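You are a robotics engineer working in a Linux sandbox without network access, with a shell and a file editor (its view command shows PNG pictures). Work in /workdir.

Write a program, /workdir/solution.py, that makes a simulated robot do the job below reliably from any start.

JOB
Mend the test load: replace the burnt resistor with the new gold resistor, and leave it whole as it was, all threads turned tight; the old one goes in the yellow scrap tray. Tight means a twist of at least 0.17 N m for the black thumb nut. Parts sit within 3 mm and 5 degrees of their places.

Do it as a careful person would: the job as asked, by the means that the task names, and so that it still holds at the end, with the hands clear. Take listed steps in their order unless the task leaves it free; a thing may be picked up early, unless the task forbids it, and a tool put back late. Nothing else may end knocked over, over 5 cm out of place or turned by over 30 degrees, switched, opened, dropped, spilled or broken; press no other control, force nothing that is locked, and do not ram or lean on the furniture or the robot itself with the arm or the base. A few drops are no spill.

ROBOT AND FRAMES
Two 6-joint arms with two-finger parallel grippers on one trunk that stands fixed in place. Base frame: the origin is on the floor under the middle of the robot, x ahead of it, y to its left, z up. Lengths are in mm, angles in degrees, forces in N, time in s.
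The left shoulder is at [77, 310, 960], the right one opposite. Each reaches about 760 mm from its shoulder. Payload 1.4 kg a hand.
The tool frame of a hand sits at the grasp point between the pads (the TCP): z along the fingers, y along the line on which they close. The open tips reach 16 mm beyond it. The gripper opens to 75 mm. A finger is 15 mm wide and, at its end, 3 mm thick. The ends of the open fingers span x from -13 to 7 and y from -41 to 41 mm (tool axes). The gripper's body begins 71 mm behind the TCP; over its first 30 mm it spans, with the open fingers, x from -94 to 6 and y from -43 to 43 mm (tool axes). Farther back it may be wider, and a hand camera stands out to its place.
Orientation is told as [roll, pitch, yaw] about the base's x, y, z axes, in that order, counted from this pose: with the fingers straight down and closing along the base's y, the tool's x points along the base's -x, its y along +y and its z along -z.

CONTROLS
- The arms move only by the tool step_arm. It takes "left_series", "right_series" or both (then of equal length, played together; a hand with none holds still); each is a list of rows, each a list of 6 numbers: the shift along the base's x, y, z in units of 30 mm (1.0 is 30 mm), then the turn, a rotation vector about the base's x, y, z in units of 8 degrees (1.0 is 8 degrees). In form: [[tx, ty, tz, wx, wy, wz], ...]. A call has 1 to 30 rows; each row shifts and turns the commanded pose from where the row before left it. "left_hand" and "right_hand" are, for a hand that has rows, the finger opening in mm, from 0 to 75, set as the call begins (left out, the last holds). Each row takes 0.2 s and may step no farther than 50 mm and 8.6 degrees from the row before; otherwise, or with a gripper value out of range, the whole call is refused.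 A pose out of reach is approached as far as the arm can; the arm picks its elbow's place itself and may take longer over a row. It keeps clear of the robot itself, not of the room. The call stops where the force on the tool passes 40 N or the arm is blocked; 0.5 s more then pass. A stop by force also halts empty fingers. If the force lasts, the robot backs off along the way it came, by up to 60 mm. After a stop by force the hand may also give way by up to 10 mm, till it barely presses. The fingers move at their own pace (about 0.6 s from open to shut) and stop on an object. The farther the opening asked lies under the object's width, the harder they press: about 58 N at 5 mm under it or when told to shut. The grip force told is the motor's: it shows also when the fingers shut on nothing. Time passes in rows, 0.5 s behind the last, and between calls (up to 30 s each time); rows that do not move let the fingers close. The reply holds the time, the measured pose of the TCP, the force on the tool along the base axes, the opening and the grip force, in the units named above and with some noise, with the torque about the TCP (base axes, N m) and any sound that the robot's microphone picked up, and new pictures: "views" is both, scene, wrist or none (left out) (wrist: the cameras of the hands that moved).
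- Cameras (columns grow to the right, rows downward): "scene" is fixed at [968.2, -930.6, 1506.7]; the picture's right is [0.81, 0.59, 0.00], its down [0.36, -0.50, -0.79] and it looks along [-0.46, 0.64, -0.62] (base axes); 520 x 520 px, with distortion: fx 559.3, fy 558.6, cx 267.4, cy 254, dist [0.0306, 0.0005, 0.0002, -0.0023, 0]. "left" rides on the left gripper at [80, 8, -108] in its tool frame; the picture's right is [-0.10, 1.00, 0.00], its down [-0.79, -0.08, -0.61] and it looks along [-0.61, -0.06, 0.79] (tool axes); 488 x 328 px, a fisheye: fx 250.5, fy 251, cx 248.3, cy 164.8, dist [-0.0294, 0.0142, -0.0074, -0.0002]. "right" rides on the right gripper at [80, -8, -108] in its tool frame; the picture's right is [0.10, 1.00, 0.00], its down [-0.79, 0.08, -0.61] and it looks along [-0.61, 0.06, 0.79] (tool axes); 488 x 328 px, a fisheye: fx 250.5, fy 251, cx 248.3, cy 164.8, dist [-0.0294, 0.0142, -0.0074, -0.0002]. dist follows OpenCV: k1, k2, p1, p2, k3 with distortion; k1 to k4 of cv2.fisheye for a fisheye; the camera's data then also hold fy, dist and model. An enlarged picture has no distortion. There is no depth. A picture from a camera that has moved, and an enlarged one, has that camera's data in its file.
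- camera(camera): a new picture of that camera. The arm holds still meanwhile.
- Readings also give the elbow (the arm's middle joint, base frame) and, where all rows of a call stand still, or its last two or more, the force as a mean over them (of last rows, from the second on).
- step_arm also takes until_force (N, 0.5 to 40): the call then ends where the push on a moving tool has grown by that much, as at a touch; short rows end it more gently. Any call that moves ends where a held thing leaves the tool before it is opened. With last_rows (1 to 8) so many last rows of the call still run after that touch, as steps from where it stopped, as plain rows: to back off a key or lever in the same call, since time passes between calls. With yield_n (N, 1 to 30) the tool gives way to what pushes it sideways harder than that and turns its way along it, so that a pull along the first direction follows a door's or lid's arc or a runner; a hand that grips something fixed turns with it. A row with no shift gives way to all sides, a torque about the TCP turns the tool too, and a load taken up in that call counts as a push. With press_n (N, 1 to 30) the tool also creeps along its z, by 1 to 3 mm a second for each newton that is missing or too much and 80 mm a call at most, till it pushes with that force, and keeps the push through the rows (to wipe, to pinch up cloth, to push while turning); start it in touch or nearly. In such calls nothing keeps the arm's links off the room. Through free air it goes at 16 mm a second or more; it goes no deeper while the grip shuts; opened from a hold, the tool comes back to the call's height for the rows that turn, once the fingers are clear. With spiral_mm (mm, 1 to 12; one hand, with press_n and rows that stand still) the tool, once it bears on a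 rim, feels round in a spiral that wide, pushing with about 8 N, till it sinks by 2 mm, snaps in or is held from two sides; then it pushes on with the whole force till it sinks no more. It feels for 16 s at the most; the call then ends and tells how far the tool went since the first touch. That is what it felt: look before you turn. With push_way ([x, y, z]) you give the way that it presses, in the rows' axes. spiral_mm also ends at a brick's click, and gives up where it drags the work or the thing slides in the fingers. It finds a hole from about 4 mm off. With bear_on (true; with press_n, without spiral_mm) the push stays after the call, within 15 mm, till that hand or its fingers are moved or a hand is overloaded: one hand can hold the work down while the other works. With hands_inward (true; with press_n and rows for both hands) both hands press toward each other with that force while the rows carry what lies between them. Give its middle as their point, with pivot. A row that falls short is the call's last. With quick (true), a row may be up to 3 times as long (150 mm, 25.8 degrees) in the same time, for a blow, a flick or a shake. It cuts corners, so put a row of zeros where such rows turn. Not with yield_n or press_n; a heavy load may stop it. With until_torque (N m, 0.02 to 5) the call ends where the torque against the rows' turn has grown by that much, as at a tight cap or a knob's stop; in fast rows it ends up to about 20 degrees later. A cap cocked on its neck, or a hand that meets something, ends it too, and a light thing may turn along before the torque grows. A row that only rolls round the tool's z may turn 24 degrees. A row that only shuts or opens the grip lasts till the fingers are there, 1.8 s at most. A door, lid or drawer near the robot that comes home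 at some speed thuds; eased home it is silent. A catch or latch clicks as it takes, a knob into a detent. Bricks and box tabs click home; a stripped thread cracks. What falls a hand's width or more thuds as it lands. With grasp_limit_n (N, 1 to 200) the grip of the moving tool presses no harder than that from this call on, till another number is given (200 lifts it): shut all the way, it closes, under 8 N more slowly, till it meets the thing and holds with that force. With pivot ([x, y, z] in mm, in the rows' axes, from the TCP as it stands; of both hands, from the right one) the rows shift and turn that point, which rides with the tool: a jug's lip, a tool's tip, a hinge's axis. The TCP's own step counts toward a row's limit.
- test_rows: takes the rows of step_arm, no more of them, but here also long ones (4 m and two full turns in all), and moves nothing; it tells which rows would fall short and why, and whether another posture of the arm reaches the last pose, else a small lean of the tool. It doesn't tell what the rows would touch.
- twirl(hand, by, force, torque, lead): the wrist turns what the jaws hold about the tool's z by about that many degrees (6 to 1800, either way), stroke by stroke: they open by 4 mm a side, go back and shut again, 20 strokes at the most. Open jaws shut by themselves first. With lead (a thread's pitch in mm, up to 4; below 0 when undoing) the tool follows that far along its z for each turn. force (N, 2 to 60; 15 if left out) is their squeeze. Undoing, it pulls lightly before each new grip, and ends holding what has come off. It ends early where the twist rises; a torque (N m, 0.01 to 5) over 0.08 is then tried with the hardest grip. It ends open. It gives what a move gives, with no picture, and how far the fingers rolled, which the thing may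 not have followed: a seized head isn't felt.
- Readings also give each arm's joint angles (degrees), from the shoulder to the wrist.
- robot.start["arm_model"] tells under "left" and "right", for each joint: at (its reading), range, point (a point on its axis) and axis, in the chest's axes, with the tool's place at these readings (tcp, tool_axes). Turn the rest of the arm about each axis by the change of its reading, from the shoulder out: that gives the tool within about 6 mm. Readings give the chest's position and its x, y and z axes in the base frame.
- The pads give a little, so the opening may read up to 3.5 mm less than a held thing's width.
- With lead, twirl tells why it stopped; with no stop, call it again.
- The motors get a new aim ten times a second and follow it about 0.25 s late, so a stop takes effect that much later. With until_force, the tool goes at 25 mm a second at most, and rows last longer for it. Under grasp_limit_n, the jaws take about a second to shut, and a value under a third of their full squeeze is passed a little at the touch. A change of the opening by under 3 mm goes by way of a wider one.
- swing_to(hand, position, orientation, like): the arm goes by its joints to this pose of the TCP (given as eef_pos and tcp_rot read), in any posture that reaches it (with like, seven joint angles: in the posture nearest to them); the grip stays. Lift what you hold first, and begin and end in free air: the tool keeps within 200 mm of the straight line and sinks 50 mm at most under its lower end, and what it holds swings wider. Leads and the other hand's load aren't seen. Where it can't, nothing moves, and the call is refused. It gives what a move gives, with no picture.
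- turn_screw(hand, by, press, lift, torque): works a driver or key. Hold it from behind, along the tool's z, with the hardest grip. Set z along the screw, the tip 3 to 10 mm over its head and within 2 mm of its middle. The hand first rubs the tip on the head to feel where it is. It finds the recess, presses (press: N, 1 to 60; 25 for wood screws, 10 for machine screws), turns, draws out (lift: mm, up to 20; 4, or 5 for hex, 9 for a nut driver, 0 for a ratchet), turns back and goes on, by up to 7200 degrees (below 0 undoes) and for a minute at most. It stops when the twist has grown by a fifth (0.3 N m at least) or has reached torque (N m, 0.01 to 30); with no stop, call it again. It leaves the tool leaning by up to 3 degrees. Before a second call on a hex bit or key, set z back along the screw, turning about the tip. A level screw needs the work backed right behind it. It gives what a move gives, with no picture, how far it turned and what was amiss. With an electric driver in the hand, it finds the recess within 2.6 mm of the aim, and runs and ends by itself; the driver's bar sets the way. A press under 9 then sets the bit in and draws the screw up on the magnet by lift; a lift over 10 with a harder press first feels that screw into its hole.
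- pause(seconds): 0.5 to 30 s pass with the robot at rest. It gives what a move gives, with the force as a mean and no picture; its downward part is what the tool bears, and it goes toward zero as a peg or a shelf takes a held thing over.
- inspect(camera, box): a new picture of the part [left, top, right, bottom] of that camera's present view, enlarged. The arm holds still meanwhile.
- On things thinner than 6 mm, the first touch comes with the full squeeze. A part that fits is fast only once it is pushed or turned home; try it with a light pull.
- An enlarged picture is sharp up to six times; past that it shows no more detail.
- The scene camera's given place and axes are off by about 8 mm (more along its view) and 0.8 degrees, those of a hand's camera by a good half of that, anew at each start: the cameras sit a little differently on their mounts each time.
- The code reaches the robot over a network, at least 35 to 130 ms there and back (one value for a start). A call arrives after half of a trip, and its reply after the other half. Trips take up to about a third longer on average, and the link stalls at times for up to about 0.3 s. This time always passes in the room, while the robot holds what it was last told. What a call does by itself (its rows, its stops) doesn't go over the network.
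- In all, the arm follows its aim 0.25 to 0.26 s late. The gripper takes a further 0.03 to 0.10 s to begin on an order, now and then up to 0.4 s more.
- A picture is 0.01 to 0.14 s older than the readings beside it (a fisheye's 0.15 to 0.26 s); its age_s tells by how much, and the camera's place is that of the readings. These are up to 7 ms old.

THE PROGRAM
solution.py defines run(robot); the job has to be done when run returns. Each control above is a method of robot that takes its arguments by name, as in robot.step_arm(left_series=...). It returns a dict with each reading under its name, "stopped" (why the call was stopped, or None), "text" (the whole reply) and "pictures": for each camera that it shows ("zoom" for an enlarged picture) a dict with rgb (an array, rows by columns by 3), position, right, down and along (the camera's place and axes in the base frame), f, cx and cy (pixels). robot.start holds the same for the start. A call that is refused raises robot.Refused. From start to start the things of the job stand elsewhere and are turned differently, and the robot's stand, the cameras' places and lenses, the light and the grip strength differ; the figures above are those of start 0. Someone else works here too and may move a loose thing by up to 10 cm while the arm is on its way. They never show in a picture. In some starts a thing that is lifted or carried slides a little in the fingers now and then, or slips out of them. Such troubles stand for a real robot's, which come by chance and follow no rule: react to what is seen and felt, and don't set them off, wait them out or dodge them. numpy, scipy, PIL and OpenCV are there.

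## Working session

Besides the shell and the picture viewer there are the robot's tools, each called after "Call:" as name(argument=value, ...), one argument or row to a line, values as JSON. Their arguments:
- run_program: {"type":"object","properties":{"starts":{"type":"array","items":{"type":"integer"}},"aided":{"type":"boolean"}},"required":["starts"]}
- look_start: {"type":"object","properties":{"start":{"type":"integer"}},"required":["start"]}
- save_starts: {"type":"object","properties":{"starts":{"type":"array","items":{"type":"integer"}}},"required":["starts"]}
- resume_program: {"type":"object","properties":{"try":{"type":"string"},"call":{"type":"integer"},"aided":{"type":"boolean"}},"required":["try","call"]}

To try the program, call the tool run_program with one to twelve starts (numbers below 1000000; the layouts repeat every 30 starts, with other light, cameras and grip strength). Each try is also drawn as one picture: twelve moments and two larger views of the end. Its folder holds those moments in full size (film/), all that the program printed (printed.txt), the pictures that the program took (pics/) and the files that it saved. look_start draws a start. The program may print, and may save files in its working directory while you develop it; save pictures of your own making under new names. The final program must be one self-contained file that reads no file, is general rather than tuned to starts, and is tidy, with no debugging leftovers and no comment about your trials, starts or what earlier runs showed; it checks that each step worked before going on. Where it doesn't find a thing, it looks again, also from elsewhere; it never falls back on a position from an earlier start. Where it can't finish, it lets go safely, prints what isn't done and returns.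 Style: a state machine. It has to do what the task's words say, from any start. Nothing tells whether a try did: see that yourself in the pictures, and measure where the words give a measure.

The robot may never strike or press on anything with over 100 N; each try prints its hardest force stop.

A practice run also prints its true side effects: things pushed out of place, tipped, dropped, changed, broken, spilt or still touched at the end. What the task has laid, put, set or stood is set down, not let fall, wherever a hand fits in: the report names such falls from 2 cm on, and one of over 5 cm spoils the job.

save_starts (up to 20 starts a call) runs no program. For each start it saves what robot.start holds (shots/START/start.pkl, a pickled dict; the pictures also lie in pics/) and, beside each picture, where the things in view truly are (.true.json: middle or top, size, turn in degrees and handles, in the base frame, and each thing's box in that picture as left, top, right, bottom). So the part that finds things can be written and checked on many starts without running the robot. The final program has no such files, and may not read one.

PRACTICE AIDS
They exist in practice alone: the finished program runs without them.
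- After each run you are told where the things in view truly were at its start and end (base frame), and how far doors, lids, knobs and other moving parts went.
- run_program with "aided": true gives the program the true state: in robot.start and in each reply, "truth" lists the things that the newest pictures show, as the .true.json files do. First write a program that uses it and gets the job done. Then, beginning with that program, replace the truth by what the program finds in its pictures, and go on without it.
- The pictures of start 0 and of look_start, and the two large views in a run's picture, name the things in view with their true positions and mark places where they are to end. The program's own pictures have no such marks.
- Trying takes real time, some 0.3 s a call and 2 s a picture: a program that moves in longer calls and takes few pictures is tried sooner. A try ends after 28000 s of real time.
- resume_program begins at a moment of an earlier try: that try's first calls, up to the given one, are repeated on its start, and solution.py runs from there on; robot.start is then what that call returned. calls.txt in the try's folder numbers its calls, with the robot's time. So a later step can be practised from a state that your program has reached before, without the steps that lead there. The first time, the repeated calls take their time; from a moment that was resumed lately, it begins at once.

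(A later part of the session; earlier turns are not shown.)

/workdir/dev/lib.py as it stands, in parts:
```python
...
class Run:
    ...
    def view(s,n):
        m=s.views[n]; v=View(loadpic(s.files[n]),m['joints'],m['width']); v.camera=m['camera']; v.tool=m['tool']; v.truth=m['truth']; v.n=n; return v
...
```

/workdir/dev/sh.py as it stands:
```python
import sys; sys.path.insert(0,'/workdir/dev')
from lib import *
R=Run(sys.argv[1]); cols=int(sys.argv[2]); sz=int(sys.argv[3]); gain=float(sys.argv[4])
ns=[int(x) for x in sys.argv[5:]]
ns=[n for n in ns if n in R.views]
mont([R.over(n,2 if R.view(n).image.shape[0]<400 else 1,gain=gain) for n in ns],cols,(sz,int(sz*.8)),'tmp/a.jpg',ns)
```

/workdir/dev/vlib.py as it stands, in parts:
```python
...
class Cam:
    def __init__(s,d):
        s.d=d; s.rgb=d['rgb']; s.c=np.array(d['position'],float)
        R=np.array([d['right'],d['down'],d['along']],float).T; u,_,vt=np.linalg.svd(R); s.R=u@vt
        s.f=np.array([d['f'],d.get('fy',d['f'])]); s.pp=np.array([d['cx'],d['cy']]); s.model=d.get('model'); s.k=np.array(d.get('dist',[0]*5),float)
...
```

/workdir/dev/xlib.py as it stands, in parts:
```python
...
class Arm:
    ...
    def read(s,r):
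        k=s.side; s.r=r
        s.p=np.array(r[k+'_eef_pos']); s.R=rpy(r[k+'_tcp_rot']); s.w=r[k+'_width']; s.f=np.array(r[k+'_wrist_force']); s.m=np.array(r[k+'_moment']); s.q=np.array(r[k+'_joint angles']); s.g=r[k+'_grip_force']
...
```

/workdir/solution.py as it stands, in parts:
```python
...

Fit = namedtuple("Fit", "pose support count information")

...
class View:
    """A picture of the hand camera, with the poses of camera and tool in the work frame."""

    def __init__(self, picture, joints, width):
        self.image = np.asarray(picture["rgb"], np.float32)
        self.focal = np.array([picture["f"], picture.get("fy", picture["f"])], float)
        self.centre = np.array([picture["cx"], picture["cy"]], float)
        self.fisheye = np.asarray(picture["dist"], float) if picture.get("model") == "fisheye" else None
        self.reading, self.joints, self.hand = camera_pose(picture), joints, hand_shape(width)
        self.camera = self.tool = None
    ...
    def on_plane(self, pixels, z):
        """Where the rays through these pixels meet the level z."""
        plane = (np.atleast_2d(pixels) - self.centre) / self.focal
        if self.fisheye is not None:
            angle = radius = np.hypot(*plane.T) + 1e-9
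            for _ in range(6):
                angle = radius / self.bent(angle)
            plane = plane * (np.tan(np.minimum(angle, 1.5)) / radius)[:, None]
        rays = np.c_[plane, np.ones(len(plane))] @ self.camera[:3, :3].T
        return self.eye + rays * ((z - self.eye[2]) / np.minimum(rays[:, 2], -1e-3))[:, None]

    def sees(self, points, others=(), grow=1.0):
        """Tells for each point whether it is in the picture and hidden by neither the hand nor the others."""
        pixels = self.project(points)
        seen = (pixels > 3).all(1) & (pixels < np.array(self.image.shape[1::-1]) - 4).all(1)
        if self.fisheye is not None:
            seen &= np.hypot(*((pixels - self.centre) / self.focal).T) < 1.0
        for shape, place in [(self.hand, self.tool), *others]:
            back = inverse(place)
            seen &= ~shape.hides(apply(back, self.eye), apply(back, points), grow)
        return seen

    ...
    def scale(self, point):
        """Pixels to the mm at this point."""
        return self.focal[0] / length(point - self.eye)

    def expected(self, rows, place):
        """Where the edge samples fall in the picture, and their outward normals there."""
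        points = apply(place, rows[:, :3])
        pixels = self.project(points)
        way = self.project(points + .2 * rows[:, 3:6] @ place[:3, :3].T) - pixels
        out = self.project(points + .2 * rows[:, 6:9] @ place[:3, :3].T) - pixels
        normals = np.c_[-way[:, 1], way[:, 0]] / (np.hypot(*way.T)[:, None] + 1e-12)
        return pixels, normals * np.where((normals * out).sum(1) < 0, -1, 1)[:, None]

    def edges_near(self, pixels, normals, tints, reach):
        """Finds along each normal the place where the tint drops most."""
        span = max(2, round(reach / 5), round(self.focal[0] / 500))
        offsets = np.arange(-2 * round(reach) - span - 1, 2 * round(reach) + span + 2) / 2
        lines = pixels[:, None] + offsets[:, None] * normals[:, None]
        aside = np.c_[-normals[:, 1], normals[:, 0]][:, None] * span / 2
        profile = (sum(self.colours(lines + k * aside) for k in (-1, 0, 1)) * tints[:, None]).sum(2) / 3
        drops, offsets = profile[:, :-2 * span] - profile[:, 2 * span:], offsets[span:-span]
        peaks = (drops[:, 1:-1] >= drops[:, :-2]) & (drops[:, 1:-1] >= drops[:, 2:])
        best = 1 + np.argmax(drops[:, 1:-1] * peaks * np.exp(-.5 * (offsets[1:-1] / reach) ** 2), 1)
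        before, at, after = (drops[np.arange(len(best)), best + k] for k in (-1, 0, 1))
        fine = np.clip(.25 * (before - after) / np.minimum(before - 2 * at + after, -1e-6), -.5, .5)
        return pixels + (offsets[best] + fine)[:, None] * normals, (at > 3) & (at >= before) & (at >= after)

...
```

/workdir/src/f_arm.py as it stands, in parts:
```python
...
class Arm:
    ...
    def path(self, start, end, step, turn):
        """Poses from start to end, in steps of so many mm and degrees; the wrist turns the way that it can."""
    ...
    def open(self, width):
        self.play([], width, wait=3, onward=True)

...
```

View /workdir/tmp/a.jpg

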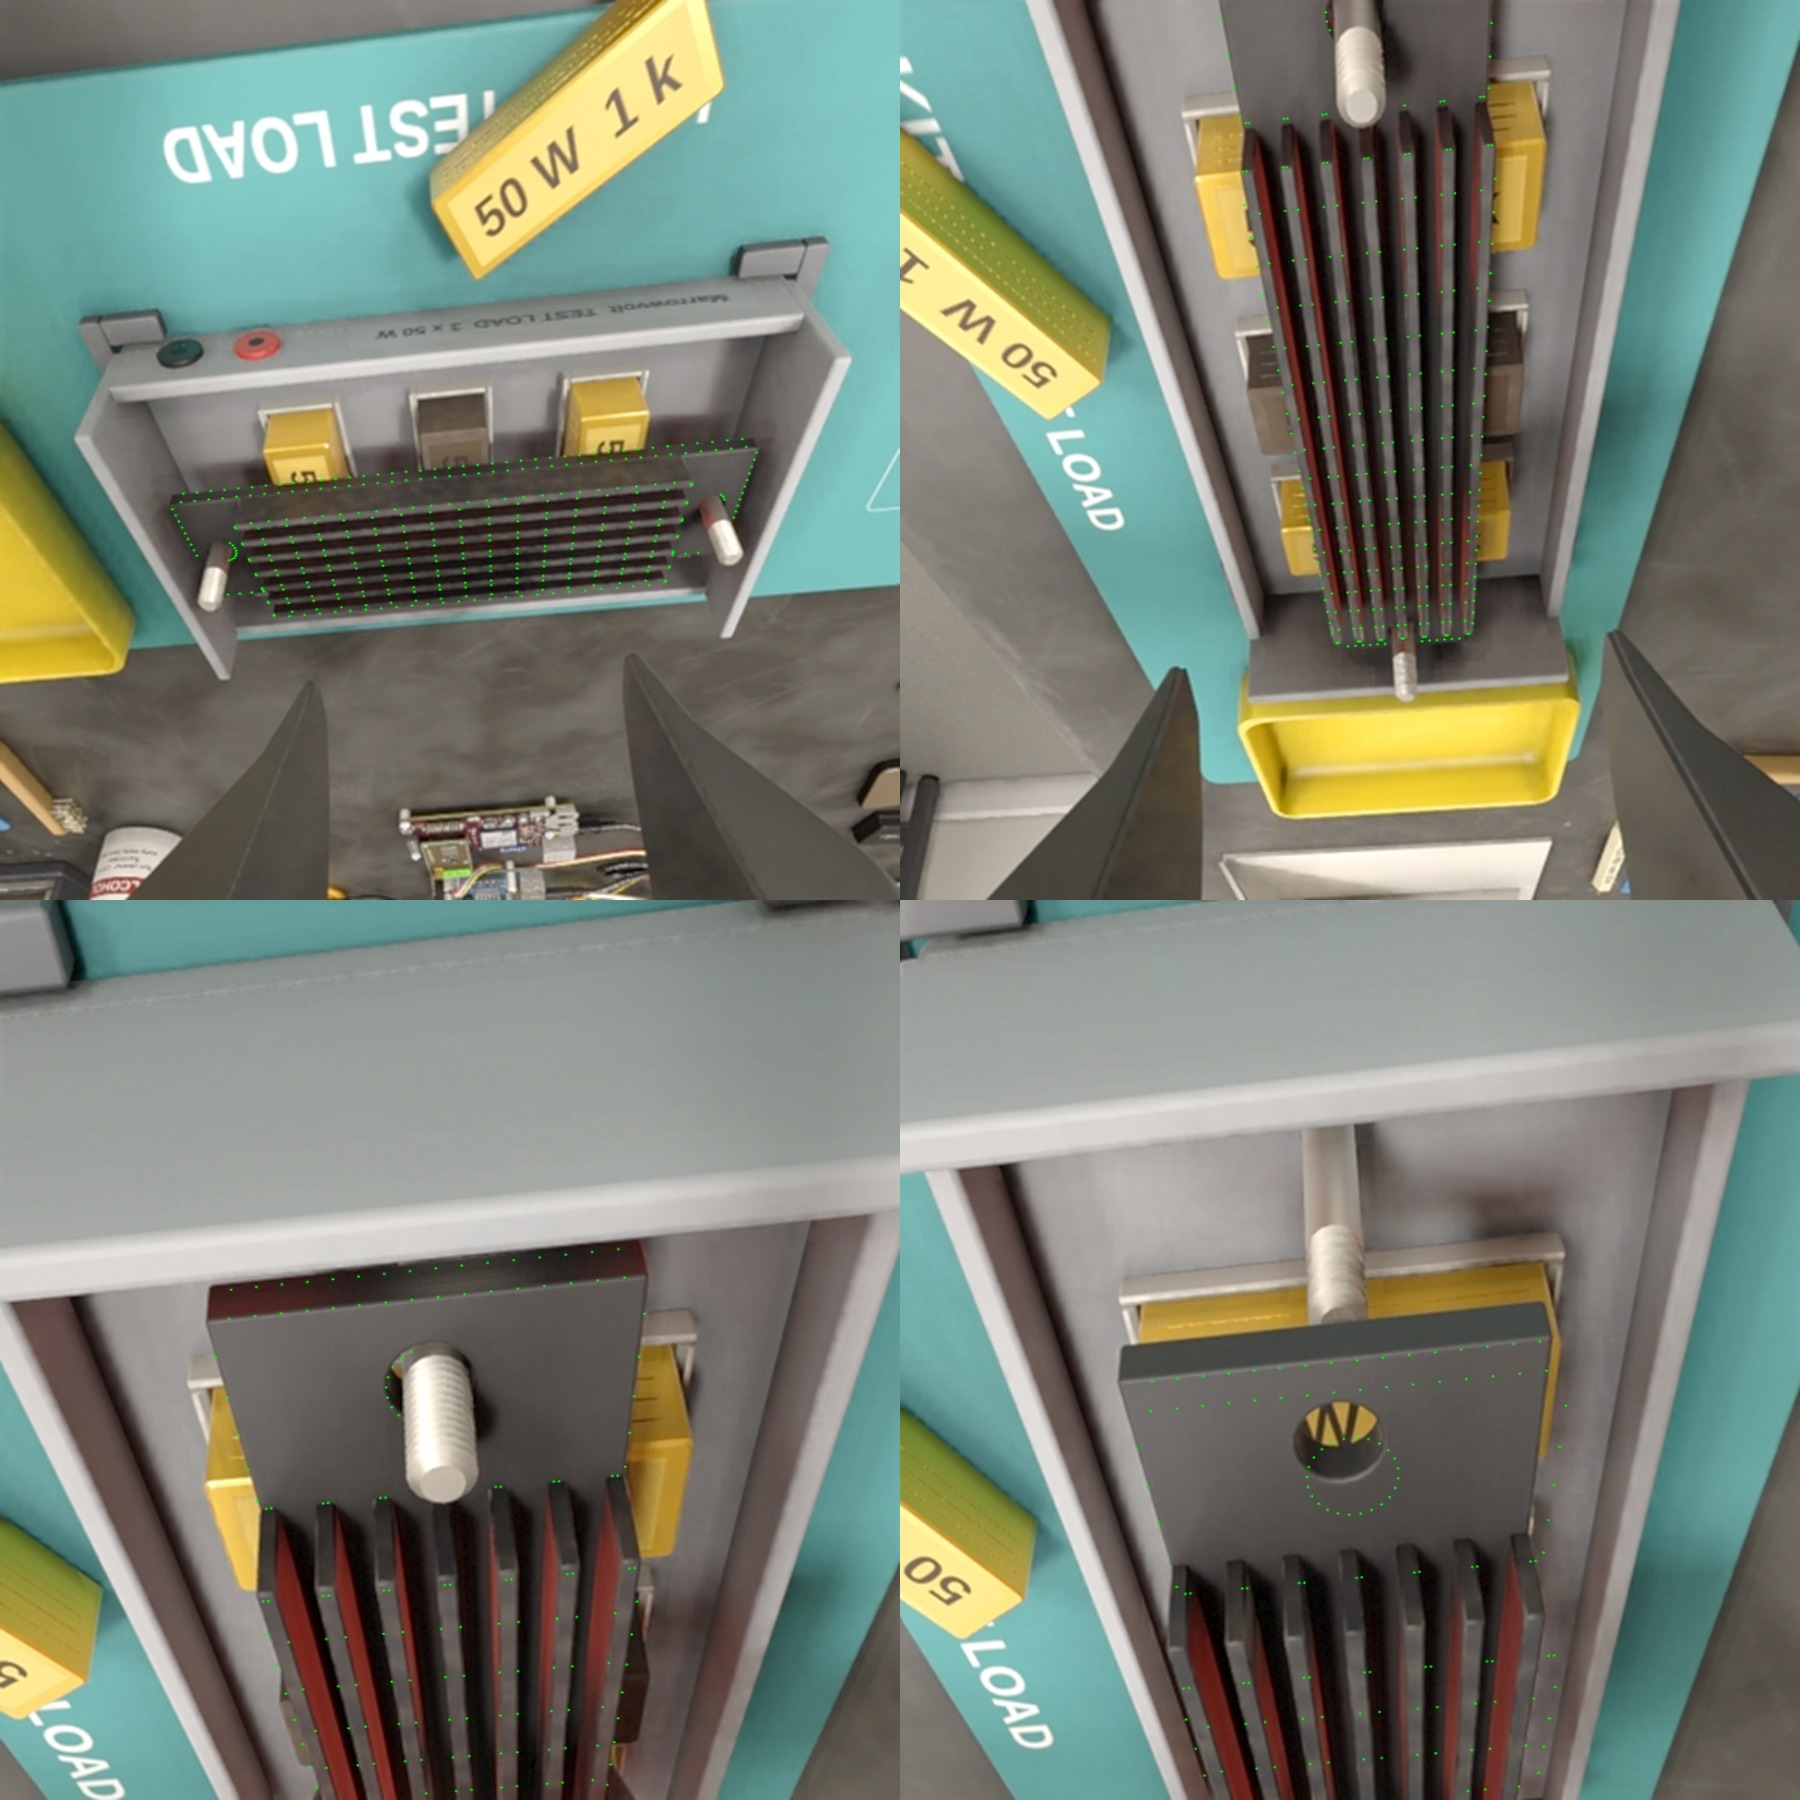

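```bash
cd /workdir && mkdir -p old && cp -r src old/src_ctx3 && cat > src/a_geom.py <<'E'
"""Mends the test load with the left arm, guided by the camera on its hand.

Lengths are in mm and angles in degrees; poses are 4 x 4 matrices. The work frame has its
origin on the table under the middle of the case, x away from the robot and z up.
"""
from collections import namedtuple
from itertools import combinations, product

import cv2
import numpy as np
from scipy.spatial import ConvexHull


class Setback(Exception):
    """A step did not work; it may be tried again."""


# ------------------------------------------------------------------ poses

UP = np.array([0.0, 0.0, 1.0])
FINGERS_DOWN = np.diag([-1.0, 1.0, -1.0])


def rot(vector):
    return cv2.Rodrigues(np.radians(np.asarray(vector, float)))[0]


def rotvec(matrix):
    return np.degrees(cv2.Rodrigues(np.ascontiguousarray(matrix[:3, :3]))[0].ravel())


def pose(position=(0, 0, 0), rotation=np.eye(3)):
    result = np.eye(4)
    result[:3, :3], result[:3, 3] = rotation, position
    return result


def flat(x, y, z, yaw=0.0):
    return pose([x, y, z], rot([0, 0, yaw]))


def inverse(p):
    return pose(-p[:3, 3] @ p[:3, :3], p[:3, :3].T)


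def apply(p, points):
    return np.asarray(points, float) @ p[:3, :3].T + p[:3, 3]


def about(point, vector):
    """The turn by a rotation vector about a point."""
    turn = rot(vector)
    return pose(point - turn @ point, turn)


def raised(p, height):
    return pose(height * UP) @ p


def difference(a, b):
    """The shift and the rotation vector that lead from pose a to pose b."""
    return np.concatenate([b[:3, 3] - a[:3, 3], rotvec(b[:3, :3] @ a[:3, :3].T)])


def moved(p, step):
    return pose(p[:3, 3] + step[:3], rot(step[3:]) @ p[:3, :3])


def heading(p):
    return np.degrees(np.arctan2(p[1, 0], p[0, 0]))


def tilt(p):
    return np.degrees(np.arccos(np.clip(p[2, 2], -1, 1)))


def wrap(angle, period=360.0):
    return (angle + period / 2) % period - period / 2


def length(vector):
    return float(np.linalg.norm(vector))


def unit(vector):
    return vector / length(vector)


E
cat > src/b_shapes.py <<'E'
# ------------------------------------------------------------------ shapes

# A tint weighs red, green and blue so that a thing stands out from what surrounds it.
RED, GOLD, GREY, SOOTY = (1, -.5, -.5), (.5, .5, -1), (0, .5, .5), (0, -.5, -.5)
LIGHT, DARK = (1 / 3,) * 3, (-1 / 3,) * 3


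def edge(a, b, outward, tint, step=3.0, trim=0.0):
    """Samples of an edge, as rows of point, direction, outward direction and tint."""
    a, b = np.asarray(a, float), np.asarray(b, float)
    size = length(b - a)
    way = (b - a) / size
    count = max(1, round((size - 2 * trim) / step))
    along = trim + (np.arange(count) + .5) / count * (size - 2 * trim)
    return np.c_[a + along[:, None] * way, np.tile(np.r_[way, outward, tint], (count, 1))]


def mirrored(samples, signs=((1, 1), (1, -1), (-1, 1), (-1, -1))):
    """Edge samples with their mirror images in x and y."""
    return np.vstack([samples * np.r_[[x, y, 1] * 3, 1, 1, 1] for x, y in signs])


def rectangle(x, y, size_x, size_y):
    return np.array([[1, 1], [-1, 1], [-1, -1], [1, -1]]) * [size_x / 2, size_y / 2] + [x, y]


def circle(x, y, radius, sides=24):
    angles = np.arange(sides) * 2 * np.pi / sides
    return np.c_[x + radius * np.cos(angles), y + radius * np.sin(angles)]


def mark(outline, z, tint, step=3.0, trim=0.0):
    """The edge of a flat patch that has more of the tint than what lies around it."""
    return np.vstack([edge([*a, z], [*b, z], [b[1] - a[1], a[0] - b[0], 0] / np.hypot(*(b - a)), tint, step, trim)
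                      for a, b in zip(outline, np.roll(outline, -1, 0))])


class Solid:
    """A convex body."""

    def __init__(self, corners):
        self.corners = np.asarray(corners, float)
        self.planes = np.unique(ConvexHull(self.corners).equations.round(6), axis=0)

    def hides(self, eye, points, grow):
        """Tells for each point whether this body lies between it and the eye."""
        outside = self.planes[:, :3] @ eye + self.planes[:, 3] - grow
        rate = (points - eye) @ self.planes[:, :3].T
        crossing = -outside / np.where(np.abs(rate) < 1e-9, 1e-9, rate)
        enters = np.where(rate <= -1e-9, crossing, 0).max(1)
        leaves = np.where(rate > -1e-9, crossing, 1).min(1)
        return np.maximum(enters, 0) < np.minimum(leaves, 1)

    def gaps(self, points):
        return (points @ self.planes[:, :3].T + self.planes[:, 3]).max(1)

    def contour(self, eye):
        return []


class Prism(Solid):
    """An upright prism; with a tint, its contour is looked for in the pictures."""

    def __init__(self, outline, low, high, tint=None, step=2.0, trim=0.0):
        count = len(outline)
        super().__init__(np.c_[np.vstack([outline, outline]), np.repeat([low, high], count)])
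        self.edges = []
        if tint is None:
            return
        sides = np.roll(outline, -1, 0) - outline
        normals = np.c_[sides[:, 1], -sides[:, 0], np.zeros(count)] / np.hypot(*sides.T)[:, None]
        for i in range(count):
            a, b = outline[i], outline[(i + 1) % count]
            for start, end, other in (([*a, high], [*b, high], UP), ([*a, low], [*b, low], -UP),
                                      ([*a, low], [*a, high], normals[i - 1])):
                samples = edge(start, end, normals[i] + other, tint, step, trim)
                self.edges.append((np.array(start), normals[i], other, samples))

    def contour(self, eye):
        return [samples for point, one, other, samples in self.edges
                if ((eye - point) @ one > 0) != ((eye - point) @ other > 0)]


class Shape:
    """A thing made of convex bodies, with marks on it."""

    def __init__(self, solids, marks=()):
        self.solids, self.marks = solids, list(marks)
        self.corners = np.vstack([np.zeros((0, 3))] + ([s.corners for s in solids] or [m[:, :3] for m in marks]))

    def hides(self, eye, points, grow):
        return np.any([np.zeros(len(points), bool)] + [solid.hides(eye, points, grow) for solid in self.solids], 0)

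    def gaps(self, points):
        return np.min([solid.gaps(points) for solid in self.solids], 0)

    def edges(self, eye, with_marks=True):
        contours = [samples for solid in self.solids for samples in solid.contour(eye)]
        rows = np.vstack(contours + (self.marks if with_marks or not contours else []))
        return rows[~self.hides(eye, rows[:, :3], -0.15)]

    def probes(self, step=6.0):
        """Points spread over the bodies."""
        return np.vstack([np.linspace(a, b, int(length(b - a) / step) + 2) for solid in self.solids
                          for a, b in combinations(solid.corners[::len(solid.corners) // 16 + 1], 2)])


def finger_solids(width):
    """The fingers at this opening, in the tool frame."""
    sections = ((16, -6, 2.5), (-15, -28, 6.5), (-71, -70, 24))
    return [Solid([[x, side * (width / 2 + y), z] for z, back, thick in pair for x in (6, back) for y in (0, thick)])
            for side in (-1, 1) for pair in (sections[:2], sections[1:])]


def fingertip_shape(width):
    """The edges that the camera sees of the fingers' ends, in the tool frame."""
    lines = (((5.5, 1.1, 16), (5.5, 2.0, 16), (1, 0, 1), .15), ((6, 2.56, 13), (6, 5.21, -2), (0, 1, 0), 1.5),
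             ((3, -.28, 16), (-4, -.28, 16), (0, -1, 0), 1.4), ((-8, -.32, 13), (-16, -.68, 1.5), (0, -1, 0), 2.8))
    half = np.array([0, width / 2, 0])
    return Shape([], [mirrored(edge(a + half, b + half, out, (.3, -.65, -.65), step), ((1, 1), (1, -1)))
                      for a, b, out, step in lines])


GRIPPER_BODY = Prism(rectangle(-44, 0, 100, 120), -200, -71)
CAMERA_BODY = Prism(rectangle(80, 0, 50, 60), -140, -90)

E
cat > src/c_parts.py <<'E'
# The parts. Each has its origin in the middle of its underside.
BOARD_TOP, SOCKET_FLOOR, SOCKET_RIM, SINK_SEAT, COVER_SEAT, NUT_SEAT, STUD_TOP = 8.0, 16.0, 21.2, 36.0, 52.0, 55.0, 63.0
STUD_Y, SOCKET_YS, THREAD_PITCH, TRAY_FLOOR = 72.0, (-42.0, 0.0, 42.0), 1.0, 4.0
FIN_XS = np.linspace(-17, 17, 7)

BOARD = Shape([Prism(rectangle(-10, 0, 170, 470), 0, BOARD_TOP)])
CASE = Shape([Prism(rectangle(0, 0, 92, 176), BOARD_TOP, SOCKET_FLOOR - 1)]
             + [Prism(rectangle(0, side * 86.5, 92, 3), BOARD_TOP, COVER_SEAT) for side in (-1, 1)]
             + [Prism(rectangle(side * 44.5, 0, 3, 170), BOARD_TOP, 34.7) for side in (-1, 1)]
             + [Prism(circle(0, side * STUD_Y, 3, 8), BOARD_TOP, STUD_TOP) for side in (-1, 1)],
             [mirrored(edge((0, 88.1, 52), (44, 88.1, 52), (0, 1, 0), LIGHT, 2)),
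              mirrored(edge((46.3, 0, 34.7), (46.3, 82, 34.7), (1, 0, 0), LIGHT, 4)),
              mirrored(edge((42.8, 0, 34.7), (42.8, 82, 34.7), (-1, 0, 0), LIGHT, 4)),
              *(mark(rectangle(0, y, 60.1, 22.6), SOCKET_RIM, LIGHT, 3, 2) for y in SOCKET_YS)])
BRACKETS = Shape([Prism(rectangle(0, 0, 106, 190), BOARD_TOP, 20)])
STUD = Shape([Prism(circle(0, 0, 3), 0.5, 7, GREY, 1)], [mark(circle(0, 0, 1.9), 8, GREY)])
COVER = Shape([Prism(rectangle(0, 0, 92, 176), 0, 3, RED, 2.5, 1), Prism(rectangle(0, 0, 13, 54), 3, 24)],
              [mark(rectangle(x, y, 24, 3.2), 3, (-1, 0, 0), 8, 1) for x in (-26, 26) for y in range(-56, 57, 8)])
NUT = Shape([Prism(circle(0, 0, 12.2, 48), 0, 15, DARK)], [mark(circle(0, 0, 3.2), 15, DARK)])
SINK = Shape([Prism(rectangle(0, 0, 36, 160), 0, 4, DARK, 2, 1), Prism(rectangle(0, 0, 35.8, 120), 4, 15.8)],
             [*(edge((x + side, -58, 16), (x + side, 58, 16), (side, 0, 0), GREY, 12)
                for x in FIN_XS for side in (-1, 1) if abs(x + side) < 17),
              *(edge((x - .6, side * 60, 16), (x + .6, side * 60, 16), (0, side, 0), GREY, .4)
                for x in FIN_XS for side in (-1, 1))])
BLOCK = Shape([Prism(rectangle(0, 0, 56, 19), .5, 19.5, GOLD, 1.5, 1)])
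RESISTOR = Shape([Prism(rectangle(0, 0, 55.6, 17.6), 0, 20, GOLD, 1.5, 1)],
                 [mark(rectangle(0, 0, 50.8, 14), 20.3, LIGHT, 2, 1)])
BURNT = Shape([Prism(rectangle(0, 0, 56, 18), 0, 20, SOOTY, 1.5, 1)])
TRAY_OUTLINE = Shape([Prism(rectangle(0, 0, 120, 90), 0, 18, GOLD, 3, 7)])
TRAY = Shape([Prism(rectangle(0, side * 42.5, 120, 5), 0, 18) for side in (-1, 1)]
             + [Prism(rectangle(side * 57.5, 0, 5, 90), 0, 18) for side in (-1, 1)])


E
cat > src/d_view.py <<'E'
# ------------------------------------------------------------------ pictures

Fit = namedtuple("Fit", "pose support count information")


def camera_pose(picture):
    left, _, right = np.linalg.svd(np.array([picture["right"], picture["down"], picture["along"]], float).T)
    return pose(picture["position"], left @ right)


def sample(image, pixels, method=cv2.INTER_CUBIC):
    """The colours at an array of pixel positions."""
    grid = np.asarray(pixels, np.float32).reshape(len(pixels), -1, 2)
    return cv2.remap(image, grid, None, method, borderMode=cv2.BORDER_REPLICATE).reshape(*np.shape(pixels)[:-1], 3)


class View:
    """A picture of the hand camera, with the poses of camera and tool in the work frame."""

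    def __init__(self, picture, width):
        self.image = np.asarray(picture["rgb"], np.float32)
        self.focal = np.array([picture["f"], picture.get("fy", picture["f"])], float)
        self.centre = np.array([picture["cx"], picture["cy"]], float)
        self.fisheye = np.asarray(picture["dist"], float) if picture.get("model") == "fisheye" else None
        self.reading, self.hand = camera_pose(picture), Shape([GRIPPER_BODY, *finger_solids(width)])
        self.joints = self.camera = self.tool = None

    @property
    def eye(self):
        return self.camera[:3, 3]

    def bent(self, angle):
        return np.polyval(np.r_[self.fisheye[::-1], 1], angle * angle)

    def project(self, points):
        local = (np.atleast_2d(points) - self.eye) @ self.camera[:3, :3]
        if self.fisheye is None:
            return local[:, :2] / np.maximum(local[:, 2:], 1e-3) * self.focal + self.centre
        radius = np.hypot(local[:, 0], local[:, 1]) + 1e-9
        angle = np.minimum(np.arctan2(radius, local[:, 2]), 1.45)
        return local[:, :2] * (angle * self.bent(angle) / radius)[:, None] * self.focal + self.centre

    def on_plane(self, pixels, z):
        """Where the rays through these pixels meet the level z."""
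        plane = (np.atleast_2d(pixels) - self.centre) / self.focal
        if self.fisheye is not None:
            angle = radius = np.hypot(*plane.T) + 1e-9
            for _ in range(6):
                angle = radius / self.bent(angle)
            plane = plane * (np.tan(np.minimum(angle, 1.5)) / radius)[:, None]
        rays = np.c_[plane, np.ones(len(plane))] @ self.camera[:3, :3].T
        return self.eye + rays * ((z - self.eye[2]) / np.minimum(rays[:, 2], -1e-3))[:, None]

    def sees(self, points, others=(), grow=1.0):
        """Tells for each point whether it is in the picture and hidden by neither the hand nor the others."""
        pixels = self.project(points)
        seen = (pixels > 3).all(1) & (pixels < np.array(self.image.shape[1::-1]) - 4).all(1)
        if self.fisheye is not None:
            seen &= np.hypot(*((pixels - self.centre) / self.focal).T) < 1.0
        for shape, place in [(self.hand, self.tool), *others]:
            back = inverse(place)
            seen[seen] = ~shape.hides(apply(back, self.eye), apply(back, points[seen]), grow)
        return seen

    def colours(self, points):
        """The colours at an array of points."""
        return sample(self.image, self.project(points.reshape(-1, 3)).reshape(*points.shape[:-1], 2))

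    def scale(self, point):
        """Pixels to the mm at this point."""
        return self.focal[0] / length(point - self.eye)

    def visible_edges(self, shape, place, others, with_marks=True):
        rows = shape.edges(apply(inverse(place), self.eye), with_marks)
        return rows[self.sees(apply(place, rows[:, :3]), others)]

    def expected(self, rows, place):
        """Where the edge samples fall in the picture, and their outward normals there."""
        points = apply(place, rows[:, :3])
        pixels = self.project(points)
        way = self.project(points + .2 * rows[:, 3:6] @ place[:3, :3].T) - pixels
        out = self.project(points + .2 * rows[:, 6:9] @ place[:3, :3].T) - pixels
        normals = np.c_[-way[:, 1], way[:, 0]] / (np.hypot(*way.T)[:, None] + 1e-12)
        return pixels, normals * np.where((normals * out).sum(1) < 0, -1, 1)[:, None]

    def edges_near(self, pixels, normals, tints, reach):
        """Finds along each normal the place where the tint drops most."""
        span = max(2, round(reach / 5), round(self.focal[0] / 500))
        offsets = np.arange(-2 * round(reach) - span - 1, 2 * round(reach) + span + 2) / 2
        lines = pixels[:, None] + offsets[:, None] * normals[:, None]
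        aside = np.c_[-normals[:, 1], normals[:, 0]][:, None] * span / 2
        profile = (sum(sample(self.image, lines + k * aside) for k in (-1, 0, 1)) * tints[:, None]).sum(2) / 3
        drops, offsets = profile[:, :-2 * span] - profile[:, 2 * span:], offsets[span:-span]
        peaks = (drops[:, 1:-1] >= drops[:, :-2]) & (drops[:, 1:-1] >= drops[:, 2:])
        best = 1 + np.argmax(drops[:, 1:-1] * peaks * np.exp(-.5 * (offsets[1:-1] / reach) ** 2), 1)
        before, at, after = (drops[np.arange(len(best)), best + k] for k in (-1, 0, 1))
        fine = np.clip(.25 * (before - after) / np.minimum(before - 2 * at + after, -1e-6), -.5, .5)
        return pixels + (offsets[best] + fine)[:, None] * normals, (at > 3) & (at >= before) & (at >= after)

    def likely_places(self, rows, guess, search, turn):
        """The few poses, shifted by up to search and turned by up to turn, whose edges match the picture best."""
        middle = apply(guess, rows[:, :3].mean(0))
        stride = max(1.0, search * self.scale(middle) / 16)
        smooth = cv2.GaussianBlur(self.image, (0, 0), stride)
        steps = np.arange(-search * self.scale(middle), search * self.scale(middle) + .1, stride)
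        shifts = np.stack(np.meshgrid(steps, steps), -1)
        to_space = np.linalg.pinv((self.project(middle + np.eye(3)) - self.project(middle)).T)
        turns = round(turn * np.ptp(rows[:, :2], axis=0).max() / 300)
        peaks = []
        for depth, yaw in product((-.6, 0, .6), np.linspace(-turn, turn, 2 * turns + 1) if turns else [0]):
            place = pose(depth * search * unit(middle - self.eye)) @ about(middle, yaw * UP) @ guess
            pixels, normals = self.expected(rows, place)
            spots = pixels[:, None, None] + shifts
            inner, outer = (sample(smooth, spots + k * stride * normals[:, None, None], cv2.INTER_LINEAR) for k in (-1, 1))
            score = np.tanh(np.einsum("nijc,nc->nij", inner - outer, rows[:, 9:]) / 15).mean(0)
            score *= 1 - .1 * (shifts ** 2).sum(2) / steps[0] ** 2
            peaks += [(score[i, j], pose(to_space @ shifts[i, j]) @ place)
                      for i, j in np.argwhere(score >= cv2.dilate(score, np.ones((5, 5))))]
        return [place for _, place in sorted(peaks, key=lambda peak: -peak[0])[:4]]

    def refine(self, shape, place, guess, spread, others, reach):
        """Draws a shape's edges onto those in the picture that lie within reach."""
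        prior, scale = np.diag(1 / np.square(spread)), self.scale(apply(place, shape.corners.mean(0)))
        finest = max(1.5, .4 * scale)
        for window in [*np.geomspace(max(reach * scale, finest), finest, 4 if reach < 3 else 8), finest]:
            rows = self.visible_edges(shape, place, others, window <= max(2.5 * scale, finest + .01))
            if len(rows) < 8:
                return Fit(guess, 0.0, 0, np.zeros((6, 6)))
            pixels, normals = self.expected(rows, place)
            found, good = self.edges_near(pixels, normals, rows[:, 9:], window)
            for _ in range(3):
                points = apply(place, rows[:, :3])
                errors = ((self.project(points) - found) * normals).sum(1)
                rates = np.stack([((self.project(points + .01 * axis) - found) * normals).sum(1) - errors
                                  for axis in np.eye(3)], 1) / .01
                slopes = np.c_[rates, np.radians(np.cross(points - place[:3, 3], rates))]
                weights = good / (1 + (3 * errors / window) ** 2) ** 2 / (window / 3) ** 2
                information = slopes.T @ (slopes * weights[:, None])
                pull = slopes.T @ (weights * errors) + prior @ difference(guess, place)
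                place = moved(place, -np.linalg.solve(information + prior, pull))
        matched = normals[good & (np.abs(errors) < .6 * finest)]
        shares = np.linalg.eigvals(np.linalg.solve(normals.T @ normals + np.eye(2), matched.T @ matched))
        return Fit(place, float(shares.real.min()), len(matched), information)

    def fit(self, shape, guess, spread, others=(), search=0.0, turn=0.0, reach=1.5):
        """Fits a shape to the picture. spread: how far guess may be off, in its three shifts and three turns.

        The support of the result is the share of its edges that were found, in the direction where it is least.
        """
        rows = self.visible_edges(shape, guess, others)
        starts = [guess]
        if search and len(rows) >= 8:
            starts += self.likely_places(rows[::len(rows) // 150 + 1], guess, search, turn)
        return best([self.refine(shape, start, guess, spread, others, reach) for start in starts])


def best(fits):
    return max(fits, key=lambda fit: fit.support * fit.count, default=Fit(np.eye(4), 0.0, 0, np.zeros((6, 6))))


E
cat > src/e_chain.py <<'E'
# ------------------------------------------------------------------ the arm's geometry

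GRIP_POINT = np.array([-2.0, 0.0, 11.0])    # the middle of the pads' ends, in the tool frame
MOVING_JOINTS = [0, 1, 3, 4, 5, 6]
JOINT_RESERVE = np.array([[8, 8], [8, 8], [38, 25], [12, 12], [20, 20], [9, 9]])    # kept from the limits in plans


def read_pose(reply, side):
    roll, pitch, yaw = reply[side + "_tcp_rot"]
    return pose(reply[side + "_eef_pos"], rot([0, 0, yaw]) @ rot([0, pitch, 0]) @ rot([roll, 0, 0]) @ FINGERS_DOWN)


def hand_at(point, yaw, lean, roll=0.0):
    """The tool pose with the pads' ends at a point; lean tips the wrist back, toward the camera's side."""
    turn = rot([0, 0, yaw]) @ rot([0, -lean, 0]) @ rot([roll, 0, 0]) @ FINGERS_DOWN
    return pose(point - turn @ GRIP_POINT, turn)


def hand_angles(tool):
    """Yaw, lean and roll of a tool pose."""
    turn = tool[:3, :3] @ FINGERS_DOWN
    return np.degrees([np.arctan2(turn[1, 0], turn[0, 0]), np.arcsin(turn[2, 0]), np.arctan2(turn[2, 1], turn[2, 2])])


def tips_depth(lean):
    """How far the fingers' lowest corner lies under the grip point."""
    return max(-apply(hand_at(np.zeros(3), 0, lean), [[6, 0, 16], [-6, 0, 16]])[:, 2])


class Chain:
    """An arm's joints as the motors read them, in the base frame."""

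    def __init__(self, start, side):
        model = {key: np.array(value, float) for key, value in start["arm_model"][side].items()}
        chest = pose(start["chest position"], np.array(start["chest axes"], float).T)
        self.zero, self.limits = model["at"][MOVING_JOINTS], model["range"][MOVING_JOINTS]
        self.points = apply(chest, model["point"][MOVING_JOINTS])
        self.axes = np.array([unit(chest[:3, :3] @ axis) for axis in model["axis"][MOVING_JOINTS]])
        self.tool = read_pose(start, side)

    def links(self, joints):
        result = [np.eye(4)]
        for point, axis, angle in zip(self.points, self.axes, joints - self.zero):
            result.append(result[-1] @ about(point, axis * angle))
        return result

    def place(self, joints):
        return self.links(joints)[-1] @ self.tool

    def bearing(self, p):
        x, y = p[:2, 3] - self.points[0, :2]
        return np.degrees(np.arctan2(y, x))

    def solve(self, target, joints=None):
        """The joint angles that reach a pose, nearest to the given ones; None if there are none."""
        if joints is None:
            swing = self.bearing(self.tool) - self.bearing(target)
            joints = self.zero + [swing, 0, 0, 0, 0, wrap(heading(self.tool) - heading(target) - swing)]
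        for _ in range(15):
            links = np.array(self.links(joints))
            tool = links[-1] @ self.tool
            error = difference(tool, target)
            if length(error) < .02:
                return joints
            axes = np.einsum("nij,nj->ni", links[:-1, :3, :3], self.axes)
            points = np.einsum("nij,nj->ni", links[:-1, :3, :3], self.points) + links[:-1, :3, 3]
            slopes = np.c_[np.radians(np.cross(axes, tool[:3, 3] - points)), axes].T
            step = np.linalg.solve(slopes.T @ slopes + 1e-4 * np.eye(6), slopes.T @ error)
            joints = joints + step / max(1, np.abs(step).max() / 25)
        return None

    def margin(self, joints):
        """By how many degrees the joints stay within the range that plans may use."""
        if joints is None:
            return -90.0
        return (np.c_[joints - self.limits[:, 0], self.limits[:, 1] - joints] - JOINT_RESERVE).min()


class Calibration:
    """Tells where hand and camera truly are, from the joints' readings. It learns from pictures of the case.

    Its numbers are the offsets of the six joints, the shift and turn of the arm's base, the shift
    of the hand on the wrist and the turn of the camera on the hand. The anchor takes up the rest,
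    so that the latest sighting is met exactly.
    """

    def __init__(self, start, side):
        self.chain = Chain(start, side)
        self.nominal_mount = inverse(self.chain.tool) @ camera_pose(start["pictures"][side])
        self.origin, self.anchor, self.camera_shift = np.eye(4), np.eye(4), np.zeros(3)
        self.spread = np.repeat([3.0, 25.0, 2.5, 2.5, 0.5], [6, 3, 3, 3, 3])
        self.numbers = np.zeros(18)
        self.sightings = []

    def base(self, numbers):
        return self.origin @ pose(numbers[6:9]) @ about(self.chain.points[0], numbers[9:12])

    def mount(self, numbers):
        return about(GRIP_POINT, numbers[15:]) @ pose(self.camera_shift) @ self.nominal_mount

    def tool(self, joints):
        numbers = self.numbers
        return self.anchor @ self.base(numbers) @ self.chain.place(joints + numbers[:6]) @ pose(numbers[12:15])

    def joints_for(self, tool, near=None):
        numbers = self.numbers
        target = inverse(self.anchor @ self.base(numbers)) @ tool @ pose(-numbers[12:15])
        joints = self.chain.solve(target, None if near is None else near + numbers[:6])
        return None if joints is None else joints - numbers[:6]

    def place(self, view):
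        view.tool = self.tool(view.joints)
        view.camera = view.tool @ self.mount(self.numbers) @ view.offset
        return view

    def learn(self, view, fit, place):
        """Takes in that the thing of this fit truly has the given pose."""
        noise = np.diag(np.repeat([0.7, 0.2], 3) ** 2) + 4 * np.linalg.inv(fit.information + 1e-4 * np.eye(6))
        seen = view.offset @ inverse(view.camera) @ fit.pose
        known = [np.abs(sighting[0] - view.joints).max() < 6 for sighting in self.sightings]
        if sum(known) < 2:
            self.sightings.append((view.joints, seen, place, np.linalg.inv(np.linalg.cholesky(noise))))
            self.update()
        self.anchor = np.eye(4)
        self.anchor = place @ inverse(self.tool(view.joints) @ self.mount(self.numbers) @ seen)
        self.place(view)

    def errors(self, numbers):
        base, hand = self.base(numbers), pose(numbers[12:15]) @ self.mount(numbers)
        return np.concatenate([weight @ difference(place, base @ self.chain.place(joints + numbers[:6]) @ hand @ seen)
                               for joints, seen, place, weight in self.sightings])

    def update(self):
        """Fits the numbers to all sightings; those that disagree with the rest count less."""
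        errors = self.errors(self.numbers)
        slopes = np.stack([self.errors(self.numbers + step) - errors for step in .05 * np.eye(18)], 1) / .05
        step, weights = np.zeros(18), np.ones(len(errors))
        for _ in range(5):
            step = -np.linalg.solve(slopes.T @ (slopes * weights[:, None]) + np.diag(self.spread ** -2),
                                    slopes.T @ (weights * errors) + self.numbers / self.spread ** 2)
            weights = 1 / np.sqrt(1 + ((errors + slopes @ step) / 2) ** 2)
        self.numbers = self.numbers + step


E
```

```text
(no output)
```

```bash
cd /workdir && python - <<'E'
import sys; sys.path.insert(0,'dev')
import json,glob,pickle
fs=sorted(glob.glob('runs/011_start4/pics/*.json'))
for f in fs[20:24]: print(f,open(f).read().replace('\n','').replace('  ','')[:500])
D=pickle.load(open('runs/011_start4/dbg.pkl','rb'))
for k,kw,r in D['calls'][19:22]: print(k,kw,{a:b for a,b in r.items() if a!='truth'})
print([t for t in D['truth'] if 'resistor' in t['name'] or 'tray' in t['name']])
E
```

```text
runs/011_start4/pics/039_left.json {"position": [537.0, 331.7, 949.5], "right": [0.9716, -0.2356, 0.0192], "down": [-0.1461, -0.5342, 0.8327], "along": [-0.1858, -0.8119, -0.5535], "f": 250.5, "cx": 248.3, "cy": 164.8, "fy": 251.0, "dist": [-0.0294, 0.0142, -0.0074, -0.0002], "model": "fisheye", "age_s": 0.215}
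runs/011_start4/pics/040_zoom.json {"position": [537.0, 331.8, 949.5], "right": [0.9717, -0.2353, 0.0192], "down": [-0.1459, -0.5344, 0.8326], "along": [-0.1856, -0.8119, -0.5536], "f": 1659.4, "cx": 183.9, "cy": 345.6, "age_s": 0.212}
runs/011_start4/pics/050_left.json {"position": [535.4, 331.7, 950.9], "right": [0.9715, -0.2364, 0.0202], "down": [-0.1468, -0.5323, 0.8338], "along": [-0.1863, -0.8129, -0.5518], "f": 250.5, "cx": 248.3, "cy": 164.8, "fy": 251.0, "dist": [-0.0294, 0.0142, -0.0074, -0.0002], "model": "fisheye", "age_s": 0.201}
runs/011_start4/pics/051_zoom.json {"position": [535.3, 331.7, 950.9], "right": [0.9715, -0.2361, 0.0199], "down": [-0.1464, -0.5324, 0.8337], "along": [-0.1863, -0.8129, -0.5519], "f": 1656.5, "cx": 170.4, "cy": 352.0, "age_s": 0.204}
camera {'camera': 'left'} {'stopped': None, 'text': 'taken', 'taken': ''}
inspect {'camera': 'left', 'box': [225, 105, 297, 177]} {'stopped': None, 'text': '6.57 times; it has an f, cx and cy of its own', '6.57 times; it has an f, cx and cy of its own': ''}
step_arm {'left_series': [[-0.018598155599937626, 0.0053363312575574655, 0.004849809859755775, -0.01714211143869285, 0.01895763251449394, -0.8647983939717157], [-0.017550158303710834, 0.007571542786184674, 0.00435033773729856, -0.017319889116632358, 0.019568501858617013, -0.8648742784769442], [-0.01653143430783454, 0.010079412288652634, 0.004167385384975356, -0.017352589175472964, 0.020224691735204765, -0.8649506895454928], [-0.015272608362605904, 0.012476879587345972, 0.004041400210985558, -0.017310240439923703, 0.020832554742790756, -0.8651138144164056], [-0.013682006634521333, 0.014614388450664251, 0.0039075869594209205, -0.01718354528668839, 0.021384943104586426, -0.8653552175610472], [-0.011882307976058352, 0.016555253629342324, 0.00382158461114841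, -0.016968170041574988, 0.02187431507327365, -0.8656650016694017], [-0.009866205932934236, 0.018232984224029754, 0.00376071375455543, -0.016661298322313993, 0.022297091433760644, -0.8660272288701549], [-0.0076922050027368035, 0.01964204811280486, 0.0037336724607788105, -0.016267694142533214, 0.022651914233497387, -0.8664304146264754], [-0.005384262202090895, 0.020746832546230585, 0.003731874269639472, -0.015793882424774197, 0.022938427671902243, -0.8668610894699218], [-0.0029890010928549297, 0.021534475899391243, 0.0037537317192989877, -0.015250571979865674, 0.023157801012122878, -0.8673095143493788], [-0.0005481115831040977, 0.021991413171340922, 0.0037953579567556518, -0.014650578910968791, 0.023311659920334897, -0.8677681024840462], [0.00189642998321915, 0.022109249714768946, 0.003852810340598959, -0.014008264170994683, 0.02340188461015446, -0.8682315984660897], [0.004303460396583129, 0.021885294641324056, 0.003921263441801178, -0.013338714654433355, 0.023430386178076124, -0.868696229192616]]} {'stopped': None, 'text': "clock: 24.0\nleft_eef_pos: [508.1, 222.2, 881.8]\nleft_tcp_rot: [1.5, -18.5, -8.2]\nleft_wrist_force: [-1.7, -0.6, -1.6]\nleft_moment: [0.0, 0.0, 0.03]\nleft_width: 44.2\nleft_grip_force: 0.0\nleft_joint angles: [10.5, 35.5, 0.0, 79.9, 46.1, 92.2, 2.2]\nleft_elbow: [231.5, 266.1, 1177.2]\nright_eef_pos: [307.4, -301.0, 884.3]\nright_tcp_rot: [-0.3, 0.0, 0.2]\nright_wrist_force: [-0.3, -0.5, -0.3]\nright_moment: [-0.01, -0.01, 0.0]\nright_width: 75.2\nright_grip_force: 0.0\nright_joint angles: [0.0, 8.3, 0.0, 117.9, 53.7, 90.3, -0.2]\nright_elbow: [119.1, -298.0, 1219.1]\nleft joints allow a turn about the tool's z of: [120.0, -120.0]\nchest position: [-0.2, 0.0, 960.1]\nchest axes: [[1.0, 0.0, 0.0], [0.0, 1.0, 0.0], [0.0, 0.0, 1.0]]\nhead pan, tilt: [6.0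, 55.4]", 'clock': 24.0, 'left_eef_pos': [508.1, 222.2, 881.8], 'left_tcp_rot': [1.5, -18.5, -8.2], 'left_wrist_force': [-1.7, -0.6, -1.6], 'left_moment': [0.0, 0.0, 0.03], 'left_width': 44.2, 'left_grip_force': 0.0, 'left_joint angles': [10.5, 35.5, 0.0, 79.9, 46.1, 92.2, 2.2], 'left_elbow': [231.5, 266.1, 1177.2], 'right_eef_pos': [307.4, -301.0, 884.3], 'right_tcp_rot': [-0.3, 0.0, 0.2], 'right_wrist_force': [-0.3, -0.5, -0.3], 'right_moment': [-0.01, -0.01, 0.0], 'right_width': 75.2, 'right_grip_force': 0.0, 'right_joint angles': [0.0, 8.3, 0.0, 117.9, 53.7, 90.3, -0.2], 'right_elbow': [119.1, -298.0, 1219.1], "left joints allow a turn about the tool's z of": [120.0, -120.0], 'chest position': [-0.2, 0.0, 960.1], 'chest axes': [[1.0, 0.0, 0.0], [0.0, 1.0, 0.0], [0.0, 0.0, 1.0]], 'head pan, tilt': [6.0, 55.4]}
[{'name': 'gold resistor', 'centre': [510.0, 192.0, 826.0], 'size': [18.0, 56.0, 20.0], 'yaw': -90.0, 'tilt': 0, 'foot_top_z': [816.0, 836.0]}, {'name': 'gold resistor', 'centre': [430.0, 177.0, 818.0], 'size': [18.0, 56.0, 20.0], 'yaw': 30.0, 'tilt': 0, 'foot_top_z': [808.0, 828.0]}, {'name': 'gold resistor', 'centre': [510.0, 108.0, 826.0], 'size': [18.0, 56.0, 20.0], 'yaw': -90.0, 'tilt': 0, 'foot_top_z': [816.0, 836.0]}, {'name': 'burnt resistor', 'centre': [530.0, 150.0, 924.0], 'size': [18.0, 56.0, 20.0], 'yaw': -150.0, 'tilt': 2, 'foot_top_z': [913.0, 935.0]}, {'name': 'scrap tray', 'top': [510.0, -25.0, 812.0], 'size': [84.0, 114.0], 'yaw': -90.0}, {'name': 'yellow scrap tray', 'centre': [510.0, -25.0, 821.0], 'size': [90.0, 120.0, 26.0], 'yaw': -90.0, 'tilt': 0, 'foot_top_z': [808.0, 834.0]}]
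```

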